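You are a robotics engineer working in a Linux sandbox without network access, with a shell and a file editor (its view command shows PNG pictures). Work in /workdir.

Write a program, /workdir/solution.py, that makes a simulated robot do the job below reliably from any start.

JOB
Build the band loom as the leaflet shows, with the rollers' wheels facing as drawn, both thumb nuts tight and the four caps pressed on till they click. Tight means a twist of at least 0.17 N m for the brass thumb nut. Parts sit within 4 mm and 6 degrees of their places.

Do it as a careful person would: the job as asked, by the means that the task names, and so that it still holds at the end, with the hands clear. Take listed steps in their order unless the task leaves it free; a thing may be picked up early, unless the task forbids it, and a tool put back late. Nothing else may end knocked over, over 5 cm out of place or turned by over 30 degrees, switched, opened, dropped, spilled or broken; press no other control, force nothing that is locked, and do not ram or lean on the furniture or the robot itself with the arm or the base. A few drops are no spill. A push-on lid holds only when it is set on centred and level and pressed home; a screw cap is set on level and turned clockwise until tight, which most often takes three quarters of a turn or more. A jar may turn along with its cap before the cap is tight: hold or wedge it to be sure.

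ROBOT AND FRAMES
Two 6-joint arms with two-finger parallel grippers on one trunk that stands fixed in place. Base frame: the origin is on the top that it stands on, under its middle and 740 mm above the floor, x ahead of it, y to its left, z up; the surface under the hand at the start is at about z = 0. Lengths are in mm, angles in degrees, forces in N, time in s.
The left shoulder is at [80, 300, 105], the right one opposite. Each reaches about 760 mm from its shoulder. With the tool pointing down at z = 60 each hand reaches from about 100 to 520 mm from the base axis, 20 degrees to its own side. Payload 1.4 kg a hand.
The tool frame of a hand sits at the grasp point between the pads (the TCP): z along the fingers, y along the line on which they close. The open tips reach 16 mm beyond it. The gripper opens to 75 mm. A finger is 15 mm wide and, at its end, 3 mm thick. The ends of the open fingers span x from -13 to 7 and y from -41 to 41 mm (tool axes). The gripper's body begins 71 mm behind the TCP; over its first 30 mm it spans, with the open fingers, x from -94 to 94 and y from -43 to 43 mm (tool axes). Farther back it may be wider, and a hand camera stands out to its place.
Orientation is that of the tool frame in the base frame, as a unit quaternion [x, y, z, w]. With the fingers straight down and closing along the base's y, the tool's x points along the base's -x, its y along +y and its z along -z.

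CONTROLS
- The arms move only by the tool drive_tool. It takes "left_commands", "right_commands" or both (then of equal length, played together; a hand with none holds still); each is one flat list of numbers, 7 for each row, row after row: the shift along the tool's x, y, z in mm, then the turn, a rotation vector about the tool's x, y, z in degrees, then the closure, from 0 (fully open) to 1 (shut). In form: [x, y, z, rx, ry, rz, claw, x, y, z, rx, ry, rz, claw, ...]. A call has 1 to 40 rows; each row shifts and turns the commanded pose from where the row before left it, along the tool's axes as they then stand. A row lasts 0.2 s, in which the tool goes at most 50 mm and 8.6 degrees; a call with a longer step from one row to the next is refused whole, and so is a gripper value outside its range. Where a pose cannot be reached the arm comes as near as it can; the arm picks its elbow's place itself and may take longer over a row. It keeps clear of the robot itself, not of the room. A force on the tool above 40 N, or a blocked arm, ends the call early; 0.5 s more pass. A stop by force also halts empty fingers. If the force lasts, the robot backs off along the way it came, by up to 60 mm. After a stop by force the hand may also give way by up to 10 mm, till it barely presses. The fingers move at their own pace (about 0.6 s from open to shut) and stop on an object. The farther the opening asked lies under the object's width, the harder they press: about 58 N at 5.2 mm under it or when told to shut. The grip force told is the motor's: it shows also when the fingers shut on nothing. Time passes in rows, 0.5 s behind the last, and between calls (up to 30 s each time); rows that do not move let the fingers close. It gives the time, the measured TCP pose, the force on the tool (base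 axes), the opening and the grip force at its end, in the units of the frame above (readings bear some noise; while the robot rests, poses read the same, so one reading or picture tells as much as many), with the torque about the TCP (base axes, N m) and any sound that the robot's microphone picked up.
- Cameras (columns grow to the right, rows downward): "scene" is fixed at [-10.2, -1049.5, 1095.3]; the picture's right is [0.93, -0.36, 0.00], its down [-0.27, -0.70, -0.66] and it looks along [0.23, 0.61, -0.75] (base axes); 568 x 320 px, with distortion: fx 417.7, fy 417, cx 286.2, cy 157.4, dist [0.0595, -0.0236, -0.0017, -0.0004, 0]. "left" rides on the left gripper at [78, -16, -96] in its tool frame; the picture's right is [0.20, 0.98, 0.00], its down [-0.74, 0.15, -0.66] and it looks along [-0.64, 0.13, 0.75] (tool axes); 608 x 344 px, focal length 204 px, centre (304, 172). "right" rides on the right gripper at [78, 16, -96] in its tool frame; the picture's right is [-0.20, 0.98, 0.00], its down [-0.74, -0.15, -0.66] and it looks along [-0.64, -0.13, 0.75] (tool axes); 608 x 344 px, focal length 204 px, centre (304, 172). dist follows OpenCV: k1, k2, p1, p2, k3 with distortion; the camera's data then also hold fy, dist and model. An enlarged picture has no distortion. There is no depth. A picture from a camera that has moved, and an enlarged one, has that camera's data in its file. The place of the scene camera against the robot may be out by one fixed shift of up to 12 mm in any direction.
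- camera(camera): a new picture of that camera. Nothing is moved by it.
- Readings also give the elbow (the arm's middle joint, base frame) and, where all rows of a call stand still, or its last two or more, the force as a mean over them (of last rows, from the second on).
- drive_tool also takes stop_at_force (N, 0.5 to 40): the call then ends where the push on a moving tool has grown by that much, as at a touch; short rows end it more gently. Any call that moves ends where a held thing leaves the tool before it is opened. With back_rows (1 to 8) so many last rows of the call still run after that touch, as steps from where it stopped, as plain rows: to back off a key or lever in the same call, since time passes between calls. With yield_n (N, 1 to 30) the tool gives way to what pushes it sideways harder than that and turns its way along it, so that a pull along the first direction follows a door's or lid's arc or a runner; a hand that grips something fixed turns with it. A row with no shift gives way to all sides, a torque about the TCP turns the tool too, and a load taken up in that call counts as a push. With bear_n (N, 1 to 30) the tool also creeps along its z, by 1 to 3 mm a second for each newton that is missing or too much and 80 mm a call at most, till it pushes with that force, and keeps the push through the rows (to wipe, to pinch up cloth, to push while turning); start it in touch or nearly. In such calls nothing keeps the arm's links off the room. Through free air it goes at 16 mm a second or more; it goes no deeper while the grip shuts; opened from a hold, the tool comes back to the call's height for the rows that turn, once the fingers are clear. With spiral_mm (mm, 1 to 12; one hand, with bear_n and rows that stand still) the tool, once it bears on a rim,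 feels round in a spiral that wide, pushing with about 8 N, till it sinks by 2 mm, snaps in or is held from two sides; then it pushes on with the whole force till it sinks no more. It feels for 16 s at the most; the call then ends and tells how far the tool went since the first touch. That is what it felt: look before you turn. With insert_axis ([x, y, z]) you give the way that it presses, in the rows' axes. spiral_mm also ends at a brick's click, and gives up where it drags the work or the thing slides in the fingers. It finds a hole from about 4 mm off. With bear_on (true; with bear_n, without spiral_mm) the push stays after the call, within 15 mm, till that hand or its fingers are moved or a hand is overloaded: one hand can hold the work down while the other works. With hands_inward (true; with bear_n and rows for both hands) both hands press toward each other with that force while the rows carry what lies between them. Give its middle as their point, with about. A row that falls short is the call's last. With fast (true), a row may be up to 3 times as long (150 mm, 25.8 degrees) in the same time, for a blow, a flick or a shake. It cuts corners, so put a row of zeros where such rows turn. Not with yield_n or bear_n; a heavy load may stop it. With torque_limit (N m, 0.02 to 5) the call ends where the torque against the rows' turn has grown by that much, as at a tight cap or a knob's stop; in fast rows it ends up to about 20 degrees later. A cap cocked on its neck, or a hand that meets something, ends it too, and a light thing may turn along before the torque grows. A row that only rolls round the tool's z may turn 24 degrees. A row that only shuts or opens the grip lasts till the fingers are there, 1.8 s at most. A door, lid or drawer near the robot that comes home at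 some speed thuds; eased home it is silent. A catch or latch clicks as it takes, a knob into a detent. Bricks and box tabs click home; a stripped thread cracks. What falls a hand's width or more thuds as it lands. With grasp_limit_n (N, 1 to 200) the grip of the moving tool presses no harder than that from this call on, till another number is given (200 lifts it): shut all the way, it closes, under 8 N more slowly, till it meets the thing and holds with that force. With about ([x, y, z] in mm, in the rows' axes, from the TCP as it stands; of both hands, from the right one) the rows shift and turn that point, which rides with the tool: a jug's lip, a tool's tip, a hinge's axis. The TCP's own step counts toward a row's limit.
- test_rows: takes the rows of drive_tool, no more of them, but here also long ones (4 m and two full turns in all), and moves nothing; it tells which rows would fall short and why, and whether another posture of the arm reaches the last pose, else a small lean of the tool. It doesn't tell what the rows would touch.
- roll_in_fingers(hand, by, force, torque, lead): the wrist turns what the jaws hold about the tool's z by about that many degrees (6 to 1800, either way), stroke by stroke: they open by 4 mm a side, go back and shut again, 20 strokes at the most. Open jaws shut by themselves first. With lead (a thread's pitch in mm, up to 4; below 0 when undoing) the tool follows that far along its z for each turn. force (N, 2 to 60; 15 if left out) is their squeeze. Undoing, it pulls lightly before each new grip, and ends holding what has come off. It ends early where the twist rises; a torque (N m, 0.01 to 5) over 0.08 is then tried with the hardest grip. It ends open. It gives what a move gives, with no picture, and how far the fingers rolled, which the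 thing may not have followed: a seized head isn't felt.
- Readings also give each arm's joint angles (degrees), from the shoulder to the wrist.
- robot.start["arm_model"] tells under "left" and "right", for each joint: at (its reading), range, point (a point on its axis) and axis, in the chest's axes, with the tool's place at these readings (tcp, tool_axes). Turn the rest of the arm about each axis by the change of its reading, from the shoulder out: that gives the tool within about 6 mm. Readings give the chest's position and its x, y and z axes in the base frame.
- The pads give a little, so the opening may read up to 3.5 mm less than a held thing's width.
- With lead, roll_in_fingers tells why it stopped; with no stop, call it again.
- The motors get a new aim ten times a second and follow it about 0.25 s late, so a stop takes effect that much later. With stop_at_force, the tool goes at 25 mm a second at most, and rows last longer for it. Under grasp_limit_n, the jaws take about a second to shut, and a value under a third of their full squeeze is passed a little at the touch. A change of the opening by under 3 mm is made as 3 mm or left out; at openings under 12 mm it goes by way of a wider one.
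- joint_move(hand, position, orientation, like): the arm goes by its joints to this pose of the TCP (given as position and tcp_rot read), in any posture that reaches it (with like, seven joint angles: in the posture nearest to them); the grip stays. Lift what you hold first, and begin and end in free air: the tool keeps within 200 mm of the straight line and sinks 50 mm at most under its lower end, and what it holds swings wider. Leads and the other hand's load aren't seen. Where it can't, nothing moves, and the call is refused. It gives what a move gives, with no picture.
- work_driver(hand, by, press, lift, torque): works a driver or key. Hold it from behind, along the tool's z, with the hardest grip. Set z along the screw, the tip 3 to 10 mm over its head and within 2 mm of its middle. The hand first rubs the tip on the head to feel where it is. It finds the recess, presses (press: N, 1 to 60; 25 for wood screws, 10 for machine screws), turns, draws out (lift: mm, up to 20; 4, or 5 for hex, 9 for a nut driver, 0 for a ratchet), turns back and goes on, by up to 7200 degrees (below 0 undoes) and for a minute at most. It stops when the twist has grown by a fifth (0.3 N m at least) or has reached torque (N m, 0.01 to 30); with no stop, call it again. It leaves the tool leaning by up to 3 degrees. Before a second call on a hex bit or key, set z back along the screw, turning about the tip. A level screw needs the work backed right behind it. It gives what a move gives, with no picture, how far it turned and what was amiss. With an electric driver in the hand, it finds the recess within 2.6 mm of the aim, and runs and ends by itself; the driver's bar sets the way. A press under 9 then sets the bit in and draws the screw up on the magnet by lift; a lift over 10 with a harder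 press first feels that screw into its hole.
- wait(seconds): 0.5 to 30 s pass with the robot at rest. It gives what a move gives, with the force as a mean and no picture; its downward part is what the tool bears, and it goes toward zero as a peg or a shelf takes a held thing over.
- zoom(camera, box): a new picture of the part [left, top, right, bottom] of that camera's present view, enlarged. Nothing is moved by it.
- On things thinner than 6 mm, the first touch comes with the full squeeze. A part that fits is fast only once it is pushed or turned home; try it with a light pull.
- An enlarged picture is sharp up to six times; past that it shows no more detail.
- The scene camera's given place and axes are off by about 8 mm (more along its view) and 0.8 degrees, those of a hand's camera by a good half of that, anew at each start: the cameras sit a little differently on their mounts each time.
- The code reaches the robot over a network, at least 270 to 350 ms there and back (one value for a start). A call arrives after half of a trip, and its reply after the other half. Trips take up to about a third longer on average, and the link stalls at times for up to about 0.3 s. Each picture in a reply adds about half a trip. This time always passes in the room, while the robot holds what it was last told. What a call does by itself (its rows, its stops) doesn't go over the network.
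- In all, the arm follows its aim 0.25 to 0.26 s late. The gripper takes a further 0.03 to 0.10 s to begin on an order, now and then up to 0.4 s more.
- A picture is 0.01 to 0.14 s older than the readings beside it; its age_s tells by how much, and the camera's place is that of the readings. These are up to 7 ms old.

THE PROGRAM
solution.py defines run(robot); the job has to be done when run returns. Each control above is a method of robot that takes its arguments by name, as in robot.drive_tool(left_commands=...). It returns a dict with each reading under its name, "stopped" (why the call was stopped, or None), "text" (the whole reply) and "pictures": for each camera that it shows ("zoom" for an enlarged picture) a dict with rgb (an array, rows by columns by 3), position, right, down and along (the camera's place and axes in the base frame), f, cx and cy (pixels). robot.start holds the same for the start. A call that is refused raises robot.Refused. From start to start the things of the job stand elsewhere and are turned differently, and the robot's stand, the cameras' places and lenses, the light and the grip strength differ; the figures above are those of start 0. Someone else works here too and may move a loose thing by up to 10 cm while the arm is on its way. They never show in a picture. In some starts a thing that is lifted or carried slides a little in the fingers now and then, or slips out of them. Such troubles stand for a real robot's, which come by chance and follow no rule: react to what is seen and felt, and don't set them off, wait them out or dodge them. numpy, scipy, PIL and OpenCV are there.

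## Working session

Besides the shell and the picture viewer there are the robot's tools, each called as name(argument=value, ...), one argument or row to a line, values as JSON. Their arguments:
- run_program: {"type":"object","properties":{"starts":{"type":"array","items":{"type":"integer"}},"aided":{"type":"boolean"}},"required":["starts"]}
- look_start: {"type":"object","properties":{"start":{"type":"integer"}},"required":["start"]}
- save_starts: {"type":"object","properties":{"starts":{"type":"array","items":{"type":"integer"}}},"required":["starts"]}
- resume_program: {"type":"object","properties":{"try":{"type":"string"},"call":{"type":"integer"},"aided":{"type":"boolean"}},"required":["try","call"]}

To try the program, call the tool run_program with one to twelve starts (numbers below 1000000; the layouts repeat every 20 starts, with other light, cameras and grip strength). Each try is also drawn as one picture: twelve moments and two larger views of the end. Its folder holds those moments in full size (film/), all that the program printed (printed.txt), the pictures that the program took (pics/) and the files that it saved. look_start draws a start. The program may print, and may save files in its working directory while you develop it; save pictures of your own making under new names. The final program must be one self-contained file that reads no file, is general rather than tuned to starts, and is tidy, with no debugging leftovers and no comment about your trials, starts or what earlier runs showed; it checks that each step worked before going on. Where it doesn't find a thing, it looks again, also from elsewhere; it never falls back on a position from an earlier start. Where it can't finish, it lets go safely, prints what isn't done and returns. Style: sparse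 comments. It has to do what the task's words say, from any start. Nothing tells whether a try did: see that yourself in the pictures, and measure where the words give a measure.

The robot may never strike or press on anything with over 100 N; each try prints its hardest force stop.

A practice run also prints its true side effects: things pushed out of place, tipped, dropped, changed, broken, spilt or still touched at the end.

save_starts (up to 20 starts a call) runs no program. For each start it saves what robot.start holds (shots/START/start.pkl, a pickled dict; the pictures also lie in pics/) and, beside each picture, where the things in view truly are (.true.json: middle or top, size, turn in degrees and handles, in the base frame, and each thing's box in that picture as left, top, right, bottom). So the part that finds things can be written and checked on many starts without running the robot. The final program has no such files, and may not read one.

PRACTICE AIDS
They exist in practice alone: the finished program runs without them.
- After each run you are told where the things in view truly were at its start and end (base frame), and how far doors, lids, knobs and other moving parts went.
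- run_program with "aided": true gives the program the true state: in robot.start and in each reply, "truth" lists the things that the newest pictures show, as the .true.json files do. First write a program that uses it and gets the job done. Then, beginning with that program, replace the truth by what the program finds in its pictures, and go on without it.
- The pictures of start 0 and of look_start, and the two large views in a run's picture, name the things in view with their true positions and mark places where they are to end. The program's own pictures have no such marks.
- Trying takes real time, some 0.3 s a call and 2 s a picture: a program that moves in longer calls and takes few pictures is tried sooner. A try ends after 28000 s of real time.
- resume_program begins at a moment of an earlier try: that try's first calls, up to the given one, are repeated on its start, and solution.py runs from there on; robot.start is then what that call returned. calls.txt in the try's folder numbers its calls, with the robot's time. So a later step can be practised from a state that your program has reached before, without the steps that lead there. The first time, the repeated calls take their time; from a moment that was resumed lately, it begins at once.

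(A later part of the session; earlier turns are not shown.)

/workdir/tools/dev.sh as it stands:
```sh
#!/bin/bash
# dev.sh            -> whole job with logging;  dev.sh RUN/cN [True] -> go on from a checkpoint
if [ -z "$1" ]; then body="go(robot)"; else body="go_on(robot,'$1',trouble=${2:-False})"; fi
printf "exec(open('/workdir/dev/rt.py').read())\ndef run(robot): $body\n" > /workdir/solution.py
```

```bash
cd /workdir && cat src/e_find.py src/f_shop.py
```

```text
class Kind:
    """A sort of thing: its shape, its colour, which of its solids bear that, and how it may rest."""

    def __init__(self, name, shape, tone, rests=(), painted=slice(None), twins=(), plain=1.0):
        self.name, self.shape, self.tone, self.plain = name, shape, tone, plain
        self.painted, self.twins = shape.solids[painted], [np.eye(4)] + [pose(R=R) for R in twins]
        self.mark = np.concatenate([corners for _, corners in self.painted]).mean(0)
        self.rests = [pose(-Z * (shape.corners() @ R[2]).min(), R) for R in (np.eye(3), *rests)]


HALF_TURNS = [rot(axis, 180) for axis in (Z, X, Y)]
ROUND = {name: [rot(axis, a) for a in range(15, 360, 15)] for name, axis in (("y", Y), ("z", Z))}
BLUE, WOOD = ((-0.55, -0.08), (0.03, 0.5), (-1.6, 0.2)), ((0.09, 0.34), (-0.62, -0.19), (-1.1, 0.6))
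BASE = base_shape()
RACK = Kind("rack", tray_shape(170), BLUE, painted=slice(1))
BOARD = Kind("board", tray_shape(160), BLUE, painted=slice(1))
BAR = Kind("bar", bar_shape(), ((0.11, 0.38), (-0.33, 0.0), (-1.5, -0.25)), [rot(Y, 90)], twins=HALF_TURNS)
NUT = Kind("nut", nut_shape(), ((0.06, 0.4), (-2.5, -0.62), (-1.3, 0.7)), [rot(X, 180)], twins=ROUND["z"])
POST = Kind("post", post_shape(), WOOD, [rot(X, 90)], twins=HALF_TURNS[:1], plain=0.0)
GREEN = Kind("green roller", roller_shape(False), ((-1.5, -0.28), (-1.1, -0.2), (-2, 0.5)), (), slice(1), ROUND["y"])
RED = Kind("red roller", roller_shape(True), ((0.55, 2.5), (-0.45, 0.3), (-1.5, 0.7)), (), slice(1), ROUND["y"], 0.5)
CAP = Kind("cap", cap_shape(), ((-0.2, 0.2), (-0.4, 0.2), (-5, -0.65)),
           [rot(X, 90), rot(X, 180), rot(Y, 90)], twins=HALF_TURNS[:1])
COMB = Kind("comb", comb_shape(), ((-0.1, 0.11), (-0.22, 0.08), (-0.6, 1)), [rot(Y, 90)], twins=HALF_TURNS[:1], plain=0.0)
PACK = Kind("card pack", pack_shape(), ((0.3, 0.8), (-1.4, -0.42), (-1, 0.7)), [rot(X, 90)], twins=HALF_TURNS[:1])


def colour_match(view, kind, T, covers=()):
    """How well the kind's colour fills its outline at T (camera frame) and stops there; and the share in sight."""
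    picture = view.pictures[0]
    toned, free = view.toned(picture, kind.tone), ~view.blind(picture)
    eye, mark = view.camera[:3, 3], apply(view.camera @ T, kind.mark)
    for shape, place in covers:
        nearer = [(planes, corners) for planes, corners in shape.solids if apply(place, corners)[:, 2].max() > mark[2]
                  and norm(apply(place, corners.mean(0)) - eye) < norm(mark - eye)]
        free &= view.outline(picture, nearer, inv(view.camera) @ place) == 0
    inside = view.outline(picture, kind.painted, T)
    size = int(np.clip(2.0 * picture.f / max(T[2, 3], 50), 1, 8))
    core = cv2.erode(inside, np.ones((size + 1,) * 2)) > 0
    ring = cv2.dilate(inside, np.ones((6 * size + 1,) * 2)) > cv2.dilate(inside, np.ones((2 * size + 1,) * 2))
    if (core & free).sum() < 12 or not (ring & free).any():
        return 0.0, 0.0
    whole = cv2.contourArea(cv2.convexHull(picture.project(apply(T, np.concatenate([c for _, c in kind.painted]))).astype("f")))
    return toned[core & free].mean() - kind.plain * toned[ring & free].mean(), min(1, (free & (inside > 0)).sum() / whole)


def resting_spread(T, shift, turn, lift=2.0, tip=1.0):
    """How far off the pose of a thing that lies on something level may be."""
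    return adjoint(pose(R=T[:3, :3].T)) @ np.diag([shift, shift, lift, tip, tip, turn])


def spots(view, kind, height):
    """Places at this height where the picture shows a patch of the kind's colour and about its size."""
    picture, camera = view.pictures[-1], view.camera
    mask = (view.toned(picture, kind.tone) & ~view.blind(picture)).astype(np.uint8)
    mask = cv2.morphologyEx(cv2.morphologyEx(mask, cv2.MORPH_CLOSE, np.ones((3, 3))), cv2.MORPH_OPEN, np.ones((2, 2)))
    _, _, stats, middles = cv2.connectedComponentsWithStats(mask)
    sizes = np.sort(np.ptp(np.concatenate([corners for _, corners in kind.painted]), axis=0))
    for area, ray in zip(stats[1:, 4], picture.rays(middles[1:]) @ camera[:3, :3].T if len(stats) > 1 else ()):
        if ray[2] < -0.4 * norm(ray):
            depth = (height - camera[2, 3]) / ray[2]
            area *= (depth / picture.f) ** 2 / norm(ray)
            if 0.35 * sizes[0] * sizes[2] < area < 2.6 * sizes[1] * sizes[2] and depth * norm(ray) < 520:
                yield camera[:3, 3] + depth * ray


def match(view, kind, rest, place, reach, covers=(), yaws=np.arange(0, 360, 10)):
    """The best fit of a thing that rests so, with its mark near this place: (score, pose)."""
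    picture, camera, best = view.pictures[-1], view.camera, (0.0, None)
    centred = shifted(rest, -apply(rest, kind.mark) * (1, 1, 0))
    slack = 2 if reach < 30 else 3
    step = slack * norm(place - camera[:3, 3]) / picture.f
    places = grid(place[0] + np.array([-reach, reach]), place[1] + np.array([-reach, reach]), step, place[2])
    for _, spot, yaw in peaks(picture.sweep(camera, kind.shape, centred, places, yaws, slack, view.blind(picture)), 2 * step, 2):
        T = flat(*spot, yaw) @ centred
        fit = Fit(view.pictures, kind.shape, inv(camera) @ T, resting_spread(T, step, 0.5 * (yaws[1] - yaws[0])), view.hidden(covers))
        colour, share = colour_match(view, kind, fit.pose, covers)
        best = max(best, (fit.score * colour * min(1, share / 0.7), camera @ fit.pose), key=lambda v: v[0])
    return best


def colour_votes(views, tone, points):
    """For each point, how many views show it with this colour, and how many show it at all."""
    yes, all_ = np.zeros(len(points)), np.zeros(len(points))
    for view in views:
        picture, P = view.pictures[-1], apply(inv(view.camera), points)
        u, v = np.clip(np.rint(picture.project(P)), 0, picture.size - 1).astype(int).T
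        seen = ~view.blind(picture)[v, u] & (P[:, 2] > 30) & (view.camera[2, 3] - points[:, 2] > 0.4 * norm(P))
        yes += seen & view.toned(picture, tone)[v, u]
        all_ += seen
    return yes, all_


def find_trays(views):
    """The poses, up to a half turn, of the two largest blue rectangles of a tray's size."""
    xs, ys = np.arange(0, 750, 4.0), np.arange(-800, 650, 4.0)
    cells = block(xs, ys, (TRAY_FLOOR,))
    yes, all_ = colour_votes(views, BLUE, cells)
    blue = (np.minimum(3 * yes, all_) / (all_ + 0.2) - 0.15 * (all_ > 0)).reshape(len(xs), -1).astype("f")
    patch, found = grid((-180, 180), (-180, 180), 4), []
    for yaw in range(0, 180, 2):
        edge = (abs(patch @ rot(Z, yaw))[:, :2] - (78.5, 141)).max(1)
        kernel = np.where(edge < 0, 1 + 2 * (edge > -12), -3 * (edge < 16)).reshape(91, 91) / (edge < 0).sum()
        score = cv2.filter2D(blue, -1, kernel, borderType=cv2.BORDER_CONSTANT)
        top = np.flatnonzero((score == cv2.dilate(score, np.ones((31, 31)))) & (score > 0.3))
        found += [(score.flat[k], cells[k] * (1, 1, 0), yaw) for k in top]
    log("trays", [(round(float(s), 2), p[:2], y) for s, p, y in peaks(found, 150, 3)])
    return [flat(*place, yaw) for _, place, yaw in peaks(found, 150, 2)]


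def fit_in_views(views, shape, T, shift, turn):
    """Corrects the place of a large thing that stands on the table: (score, pose)."""
    steps, weights = [], []
    for view in views:
        fit = Fit(view.pictures, shape, inv(view.camera) @ T, resting_spread(T, shift, turn, 2, 0.5), view.hidden())
        if fit.count > 80 and norm(fit.pose[:3, 3]) < 450:
            steps.append((*untwist(inv(T) @ view.camera @ fit.pose)[[0, 1, 5]], fit.score))
            weights.append(fit.count * fit.score ** 6)
    if not sum(weights):
        return 0.0, T
    x, y, yaw, score = np.average(steps, 0, weights)
    return score, T @ flat(x, y, 0, yaw)
PARKED = np.array([-45, -18, 98, 72, 90, 0.0])
TABLE = grid((90, 610), (-660, 290), 25, 10)


MAST, RAILS, CRADLES = mast_shape(), rails_shape(), cradles_shape()
RACK_LAYOUT = [(POST, pose((x, y, 54))) for x, y in RACK_POSTS] + [(PACK, pose((-35, 61, 37))), (COMB, pose((49, 71, 47)))]
STOCK = {BAR: 1, NUT: 2, POST: 4, GREEN: 1, RED: 1, CAP: 4, COMB: 1, PACK: 1}


def wall_shape(x, y, lean):
    """Leaflets that lean back from this line."""
    return Shape().solid([(x + lean * z + back, side, z) for back in (0, 400) for side in y for z in (0, 330)])


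class Part:
    """A loose part; goal is its place in the base's frame once it has been built in."""

    def __init__(self, kind, T):
        self.kind, self.pose, self.goal, self.lost = kind, T, None, False


class Workshop:
    """The two arms and what is known of the table."""

    def __init__(self, robot):
        self.hands = self.left, self.right = Hand(robot, "left"), Hand(robot, "right")
        self.random = np.random.default_rng(1)
        self.calibration = self.rack = self.board = None
        self.mast, self.parts, self.views = np.eye(4), [], []
        self.unknown = [wall_shape(420, (-900, 900), 0.3), Shape().solid(block((100, 700), (-900, 900), (0, 125))),
                        Shape().solid(block((100, 700), (330, 900), (0, 170)))]
        self.outlooks = {hand: self.sample_outlooks(hand) for hand in self.hands}

    @property
    def base(self):
        return self.calibration.base

    def sample_outlooks(self, hand):
        """High places for the hand to look from, with the camera's pose at each."""
        found = []
        for q in self.random.uniform((-65, -25, 40, 25, 45, -105), (70, 50, 140, 85, 135, 105), (16000, 6)):
            T = hand.chain.fk(q)
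            if 170 < T[2, 3] < 270 and 130 < T[0, 3] < 450 and T[2, 2] < -0.68 and (T @ hand.mount)[2, 2] < -0.6:
                found.append((q, T))
        return found

    def place_of(self, part):
        return part.pose if part.goal is None else self.base @ part.goal

    def built(self):
        return [part for part in self.parts if part.goal is not None]

    def things(self, *but):
        """Shapes and poses of all that is known to lie on the table."""
        things = [(BASE, self.base)] if self.calibration and BASE not in but else []
        for T, shapes in ((self.rack, (RACK.shape, RAILS)), (self.board, (BOARD.shape, CRADLES))):
            things += [(shape, T) for shape in shapes if T is not None]
        return things + [(p.kind.shape, self.place_of(p)) for p in self.parts if p not in (*but, self.left.load, self.right.load) and not p.lost]

    def fence(self):
        """Leaflets and other kits stand all round the loom's things, so only the room among these counts as free."""
        corners = np.concatenate([apply(T, shape.corners()) for shape, T in self.things()])
        corners = np.r_[corners, corners[:8] + 40 * X]
        right, left = corners[:, 1].min(), corners[:, 1].max()
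        self.unknown = [Shape().solid(block((100, 700), (left + near, 1000), (0, high))) for near, high in ((15, 50), (150, 170))]
        self.unknown.append(Shape().solid([(x, right - 45 - 0.6 * z - back, z) for x, back, z in block((400, 800), (0, 400), (0, 330))]))
        for y in np.arange(-900, 900, 100):
            near = abs(corners[:, 1] - np.clip(y + 50, right, left)) < 170
            self.unknown.append(wall_shape(corners[near, 0].max(initial=420) + 8, (y, y + 100), 0.62))

    def obstacles(self, hand, but=None, arms=True):
        other = self.hands[hand is self.left]
        joints = apply(other.arm.foot, other.chain.frames(other.q)[0])
        arm, cube = Shape(), block(*[(-50, 50)] * 3)
        if arms:
            for a, b in zip(joints[:4], joints[1:5]):
                arm.solid(np.r_[a + cube, b + cube])
            arm.solid(apply(other.tool, gripper_points(75)))
        return Obstacles(self.things(but) + [(MAST, self.mast)] + [(shape, np.eye(4)) for shape in (arm, *self.unknown)])

    def travel(self, hand, q, opening=None):
        points = gripper_points(round(max(hand.opening, opening or 0)))
        if hand.load:
            points = np.r_[points, apply(hand.in_tool, hand.load.kind.shape.corners())]
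        hand.sync()
        hand.follow(self.obstacles(hand).route(hand, hand.q, q, points)[1:], opening=opening)

    def park(self, hand):
        if abs(hand.q - PARKED).max() > 3:
            self.travel(hand, PARKED)

    def seen(self, camera, points, reach):
        """Which points a camera at this pose sees steeply from above, clear of the fingers."""
        P = apply(inv(camera), points)
        u, v = (P[:, :2] / np.maximum(P[:, 2:], 1) * FOCAL).T
        free = (abs(u) < 285) & (abs(v) < 155) & ((v < -45) | (abs(u) > 175 + 0.5 * v))
        return free & (norm(P) < reach) & (camera[2, 3] - points[:, 2] > 0.6 * norm(P))

    def go_look(self, hand, merit, count=1):
        """Goes to the outlook of the highest merit that can be reached."""
        obstacles, cameras = self.obstacles(hand), [hand.arm.foot @ T @ hand.mount for _, T in self.outlooks[hand]]
        ranks = [merit(q, camera) - 0.0005 * abs(q - hand.q).max() for (q, _), camera in zip(self.outlooks[hand], cameras)]
        for k in np.argsort(ranks)[::-1]:
            q = self.outlooks[hand][k][0]
            if ranks[k] <= 0:
                break
            if obstacles.clearance(hand, q, gripper_points(75)) > 20:
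                try:
                    self.travel(hand, q, None if hand.load else 75)
                except Trouble:
                    continue
                del self.outlooks[hand][k]
                return True
        return False

    def fit_base(self, view, T, shift, turn, tip=0.5):
        """Fits the base, with the posts that stand in it, starting from the pose T."""
        hand, loom, covers = view.hand, Shape(rounding=0.2).add(BASE, np.eye(4)), self.things(BASE, *self.built())
        for part in self.built():
            if part.kind is POST:
                loom.add(part.kind.shape, part.goal)
            else:
                covers.append((part.kind.shape, T @ part.goal))
        if hand.load:
            covers.append((hand.load.kind.shape, hand.tool @ hand.in_tool))
        return Fit(view.pictures, loom, inv(view.camera) @ T, np.diag([shift, shift, 6 * tip, tip, tip, turn]), view.hidden(covers))

    def find_base(self, hand):
        """Looks from one place after another till the base is found."""
        area, places = grid((200, 440), (-330, 120), 30, DECK), grid((150, 500), (-340, 130), 8)
        for _ in range(6):
            self.go_look(hand, lambda q, camera: self.seen(camera, area, 430).mean())
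            view = hand.look()
            picture, camera, tip = view.pictures[0], view.camera, 0.7 if self.calibration else 2.5
            found = picture.sweep(camera, BASE, np.eye(4), places, np.arange(0, 360, 4), 4, view.blind(picture))
            fits = [self.fit_base(view, flat(*place, yaw + turn), 9, 3, tip) for _, place, yaw in peaks(found, 14, 5) for turn in (0, 180)]
            best = max(fits, key=lambda fit: fit.score * (fit.count > 200))
            best = self.fit_base(view, camera @ best.pose, 4, 1, 0.8)
            log("base", hand.name, round(best.score, 2), best.count, [round(f.score, 2) for f in fits])
            if best.score > 0.78 and best.count > 200:
                T = camera @ best.pose
                T = flat(*T[:2, 3], 0, yaw_of(T))
                if self.calibration:
                    self.calibration.base = T
                else:
                    self.calibration = Calibration([h.arm for h in self.hands], T)
                    self.calibration.add(hand.arm, view.q, view.way, hand.mount @ best.pose, best.cov)
                return
        raise BaseMoved("the loom's base was not found")

    def sight_base(self, view):
        """Gives the base's pose as this view shows it, and follows the base, which slides easily."""
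        for shift, turn, least in ((4, 1.2, 0.8), (14, 5, 0.8), (2, 0.6, 0.62)):
            fit = self.fit_base(view, self.base, shift, turn)
            log("sight", view.hand.name, round(fit.score, 2), fit.count, untwist(inv(self.base) @ view.camera @ fit.pose), show=(view, fit))
            if fit.score > least and fit.count > 60:
                seen = view.camera @ fit.pose
                self.calibration.base = flat(*seen[:2, 3], 0, yaw_of(seen))
                return seen
        raise BaseMoved("the base is not where it was")

    def calibrate(self, hand):
        """Looks at the base from where its seen place is least certain, till it is certain."""
        outline = apply(self.base, grid((-170, 170), (-60, 60), 30, DECK))
        views = []

        def merit(q, camera):
            share = self.seen(camera, outline, 380).mean()
            return share and share > 0.5 and share * np.trace(self.calibration.doubt(hand.arm, q, 0)[:3, :3]) ** 0.5

        while len(views) < 12 and sum(v[0] is hand.arm for v in self.calibration.views) < 7:
            if not self.go_look(hand, merit):
                break
            view = hand.look()
            spread = np.linalg.cholesky(self.calibration.doubt(hand.arm, view.q, view.way) + np.diag([1, 1, 1, .1, .1, .1]))
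            fit = Fit(view.pictures, BASE, inv(view.camera) @ self.base, 1.3 * spread, view.hidden())
            log("calib", hand.name, round(fit.score, 2), fit.count, untwist(inv(self.base) @ view.camera @ fit.pose))
            if fit.score > 0.7 and fit.count > 140:
                self.calibration.add(hand.arm, view.q, view.way, hand.mount @ fit.pose, fit.cov)
            views.append(view)
        return views

    def survey(self, hand, cells, limit=6):
        """Looks till these cells of the table have been seen."""
        views = []
        while len(cells) and len(views) < limit:
            if not self.go_look(hand, lambda q, camera: self.seen(camera, cells, 440).sum() / 100):
                break
            views.append(hand.look())
            cells = cells[~self.seen(views[-1].camera, cells, 460)]
        return views, cells

    def balance(self, hand, views):
        """Sets a camera's white from the base's wood and the brightness of its pictures."""
        wood, colours = apply(self.base, np.r_[grid((-35, 55), (20, 55), 10, DECK), grid((90, 160), (-25, 25), 10, DECK)]), []
        for view in views:
            picture, P = view.pictures[-1], apply(inv(view.camera), wood)
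            pixels = picture.project(P)
            colours += list(picture.sample(pixels[None])[0][picture.inside(pixels) & ~view.hidden()(P)])
        level = 0.95 * np.median([np.percentile(view.pictures[-1].rgb[..., 1], 85) for view in views])
        hand.white = (level * np.median([c / max(c[1], 1) for c in colours], axis=0) / (1.15, 1, 0.75)).astype("f")

    def place_trays(self):
        """Tells the rack, with its upright parts, from the rollers' board."""
        trays, loaded = find_trays(self.views), Shape(rounding=0.2).add(RACK.shape, np.eye(4)).add(RAILS, np.eye(4))
        for kind, T in RACK_LAYOUT:
            loaded.add(kind.shape, T)
        loaded.edges = loaded.edges[::2]
        near = [[view for view in self.views if norm((view.camera - T)[:2, 3]) < 420] for T in trays]
        fits = []
        for (k, T), turn in itertools.product(enumerate(trays), (0, 180)):
            score, T = fit_in_views(near[k], loaded, T @ flat(0, 0, 0, turn), 6, 2)
            yes, all_ = colour_votes(near[k], PACK.tone, apply(T @ dict(RACK_LAYOUT)[PACK], block((-15, 0, 15), (0,), (10, 25))))
            fits.append((score + 0.3 * yes.sum() / (1 + all_.sum()), T, k))
        log("racks", [round(fit[0], 2) for fit in fits])
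        score, rack, k = max(fits, key=lambda fit: fit[0], default=(0, None, 0))
        if score < 0.65 or len(trays) < 2:
            return False
        self.rack, self.board = rack, fit_in_views(near[1 - k], BOARD.shape, trays[1 - k], 6, 2)[1]
        self.parts = [Part(kind, rack @ T) for kind, T in RACK_LAYOUT]
        return True

    def floor(self, place):
        """The height of the table, tray or base under a place."""
        for T, size, height in ((self.base, (172, 66), DECK), (self.rack, (85, 145), TRAY_FLOOR), (self.board, (80, 145), TRAY_FLOOR)):
            if (abs(apply(inv(T), place)[:2]) < size).all():
                return height
        return 0.0

    def detect(self, kind, views, rests):
        """Poses at which these views show parts of this kind that are not known yet, the surest first."""
        found, known = [], [self.place_of(p)[:3, 3] for p in self.parts if p.kind is kind]
        limit = apply(self.rack, block((-85, 85), (-145, 145), (0,)))[:, 1].max() + 15
        yaws = np.arange(0, 360 if kind in (GREEN, RED) else 180, 90 if kind is NUT else 12)
        for view, rest in itertools.product(views, rests):
            height = apply(rest, kind.mark)[2]
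            for spot in spots(view, kind, height + 4):
                floor = self.floor(spot) + (4.3 if kind in (GREEN, RED) and self.floor(spot) == TRAY_FLOOR else 0)
                eye = view.camera[:3, 3]
                spot = eye + (spot - eye) * (floor + height - eye[2]) / (spot[2] - eye[2])
                if not (60 < spot[0] < 680 and -720 < spot[1] < limit) or sum(norm(spot - f[2]) < 12 for f in found) > 3:
                    continue
                score, T = match(view, kind, rest, spot * (1, 1, 0) + Z * floor, 7, (), yaws)
                if score > 0.3 and all(norm(T[:3, 3] - other) > 18 for other in known):
                    found.append((score, T[:3, 3], spot, T))
        merged = []
        for _, place, _, T in peaks(found, 20, 12):
            scores = sorted([f[0] for f in found if norm(f[1] - place) < 14] + [0.3, 0.3])[::-1]
            merged.append((0.6 * scores[0] + 0.25 * scores[1] + 0.15 * scores[2], place, T))
        log("detect", kind.name, [(round(float(s), 2), p.round()) for s, p, _ in peaks(merged, 20, 6)])
        return [T for score, _, T in peaks(merged, 20, 12) if score > 0.45]

    def take_stock(self):
        for kind, count in STOCK.items():
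            count -= sum(part.kind is kind for part in self.parts)
            if count > 0:
                self.parts += [Part(kind, T) for T in self.detect(kind, self.views, kind.rests[:1])[:count]]
        return len(self.parts) == sum(STOCK.values())

    def place_mast(self):
        """Finds the robot's trunk among the places that the arms measure."""
        fits = [(Fit(view.pictures, MAST, inv(view.camera), np.diag([14, 14, 2, 0.3, 0.3, 0.01]), view.hidden()), view) for view in self.views]
        fit, view = max(fits, key=lambda v: v[0].count * (v[0].score > 0.9))
        if fit.score > 0.9 and fit.count > 16:
            self.mast = flat(*(view.camera @ fit.pose)[:2, 3], 0, 0)

    def look_round(self, hand, views):
        """Looks at what these views have left unseen of the hand's side of the table."""
        cells = TABLE[(TABLE[:, 1] + 40) * hand.side > -30]
        for view in views:
            cells = cells[~self.seen(view.camera, cells, 440)]
        self.views += views + self.survey(hand, cells)[0]
        self.park(hand)

    def start_up(self):
        for hand in self.hands:
            self.park(hand)
            for _ in range(4):
                if hand.fit_mount():
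                    break
                self.go_look(hand, lambda q, camera: 1 + self.random.random())
            self.park(hand)
        self.find_base(self.right)
        for hand in (self.right, self.left):
            views = self.calibrate(hand)
            self.balance(hand, views)
            self.look_round(hand, views)
        for _ in range(2):
            if (self.rack is not None or self.place_trays()) and self.take_stock():
                break
            for hand in self.hands:
                self.look_round(hand, [])
        if self.rack is None and not self.place_trays():
            raise Trouble("the parts rack and board were not found")
        self.take_stock()
        self.face_board()
        self.place_mast()
        self.fence()

    def face_board(self):
        """Turns the board's pose so that its cradles lie at the rollers' end."""
        rollers = [apply(inv(self.board), part.pose[:3, 3])[1] for part in self.parts if part.kind in (GREEN, RED)]
        self.board = self.board @ flat(0, 0, 0, 180 * (sum(rollers) > 0))
```

```bash
cd /workdir && cat dev/rt.py; tools/dev.sh; cat solution.py; cat tools/build.py
```

```text
# runtime helpers for dev solutions
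import sys,os,glob,pickle,time,types,copyreg; sys.path.insert(0,'/workdir/dev')
import devlog, numpy as np, cv2
np.set_printoptions(precision=2,suppress=True,linewidth=170)
def source(names=None):
    return '\n\n'.join(open(f).read() for f in sorted(glob.glob('/workdir/src/*.py')) if names is None or os.path.basename(f)[0] in names)
_log=[None,0,None]
def log(*a,show=None):
    if _log[0] is None: _log[0]=open('log.txt','w')
    n=_log[2].n if _log[2] else 0
    if a[0]=='checkpoint' and len(a)>2: return checkpoint(a[1],'c%d'%n,steps=a[2])
    if a[0]=='TROUBLE': print(n,a[1])
    print(n,*[round(float(v),2) if isinstance(v,(float,np.floating)) else v for v in a],file=_log[0],flush=True)
    if show:
        view,fit=show; os.makedirs('fits',exist_ok=True); name='fits/%04d.jpg'%n
        if _log[1] is None or _log[1]==0 or _log[1][0] is not view: _log[1]=(view,[np.ascontiguousarray(p.rgb[:,:,::-1]).astype('u1') for p in view.pictures],0)
        for p,im in zip(view.pictures,_log[1][1]):
            e=fit.shape.seen_from(inv(fit.pose)[:3,3]); P=apply(fit.pose,e[:,0]); ok=P[:,2]>10
            if fit.hidden and len(P): ok&=~fit.hidden(P)
            for u,v in p.project(P[ok]):
                if abs(u)<1e4 and abs(v)<1e4: cv2.circle(im,(int(round(u*16)),int(round(v*16))),13,(255,0,0) if len(fit.shape.edges)>=len(BASE.edges) else (0,0,255),-1,cv2.LINE_AA,4)
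        cv2.imwrite(name,np.hstack([cv2.resize(i,(608,344)) for i in _log[1][1]]),[1,92])
built=types.ModuleType('built'); sys.modules['built']=built; built.log=log
exec(compile(source(),'built','exec'),built.__dict__)
globals().update({k:v for k,v in built.__dict__.items() if not k.startswith('__')})
def _kind(name): return {k.name:k for k in STOCK}[name]
_kind.__module__='built'; _kind.__qualname__='_kind'; built._kind=_kind
copyreg.pickle(Kind,lambda k:(_kind,(k.name,)))
def wrap_robot(robot,first=0):
    _log[2]=devlog.Logged(robot,first); return _log[2]
def checkpoint(job,name,**extra):
    r=job.left.robot; views=job.views; job.views=[]
    for h in job.hands: h.robot=None
    pickle.dump((r.n,job,extra),open(name+'.pkl','wb'))
    for h in job.hands: h.robot=r
    job.views=views
def restore(robot,path):
    n,job,extra=pickle.load(open('/workdir/runs/'+path+'.pkl','rb')); r=wrap_robot(robot,n)
    for h in job.hands: h.robot=r
    return r,job,extra
def off(hand,T): return untwist(inv(T@hand.in_tool)@hand.tool@hand.in_tool)
def spiral(hand,n=15,mm=3):
    try: hand.send([hand.cmd]*3,bear_n=n,spiral_mm=mm,insert_axis=(hand.tool[:3,:3].T@-Z).round(4).tolist())
    except Stopped as e: log('stopped',e)
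    log('  text',[l for l in hand.text.split('\n') if not l.startswith(('left','right_','right j','chest'))])
    hand.synced=False
def wiggle(hand,T,depth,radius,rows=16,per=8,yaw=0):
    cmds=[hand.arm.angles(shifted(T,np.r_[radius*min(1,(k+1)/4,(rows-1-k)/4)*circle(1,per)[k%per],-depth])@pose(R=rot(T[2,:3],yaw*np.sin(k*1.3)*(k<rows-2)))) for k in range(rows)]
    hand.send(hand.rows([hand.cmd,cmds[0]],12)+cmds[1:])

def go(robot): built.run(wrap_robot(robot))
def go_on(robot,path,trouble=False):
    robot,w,e=restore(robot,path)
    try:
        if trouble: w.step=[s for s in e['steps'] if not s.done][0]; w.recover(Trouble(''))
        w.build(e['steps'])
    except Trouble as t: print('Stopped',t)
    for h in w.hands: w.park(h)
exec(open('/workdir/dev/rt.py').read())
def run(robot): go(robot)
"""src/*.py -> solution.py without the log calls"""
import ast,glob,re,sys
src='\n\n'.join(open(f).read() for f in sorted(glob.glob('/workdir/src/*.py')))
lines=src.split('\n'); tree=ast.parse(src); drop=set()
def islog(s): return isinstance(s,ast.Expr) and isinstance(s.value,ast.Call) and getattr(s.value.func,'id','')=='log'
for node in ast.walk(tree):
    for field in ('body','orelse','finalbody'):
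        body=getattr(node,field,None)
        if isinstance(body,list) and body:
            logs=[s for s in body if islog(s)]
            assert len(logs)<len(body),('only log in block at',body[0].lineno,lines[body[0].lineno-1])
            for s in logs: drop|=set(range(s.lineno-1,s.end_lineno))
out='\n'.join(l for i,l in enumerate(lines) if i not in drop)
assert not re.search(r'(?<![\w.])log\(',out)
compile(out,'solution.py','exec')
open(sys.argv[1] if len(sys.argv)>1 else '/workdir/solution.py','w').write(out); print(len(out.split('\n')),'lines')
```

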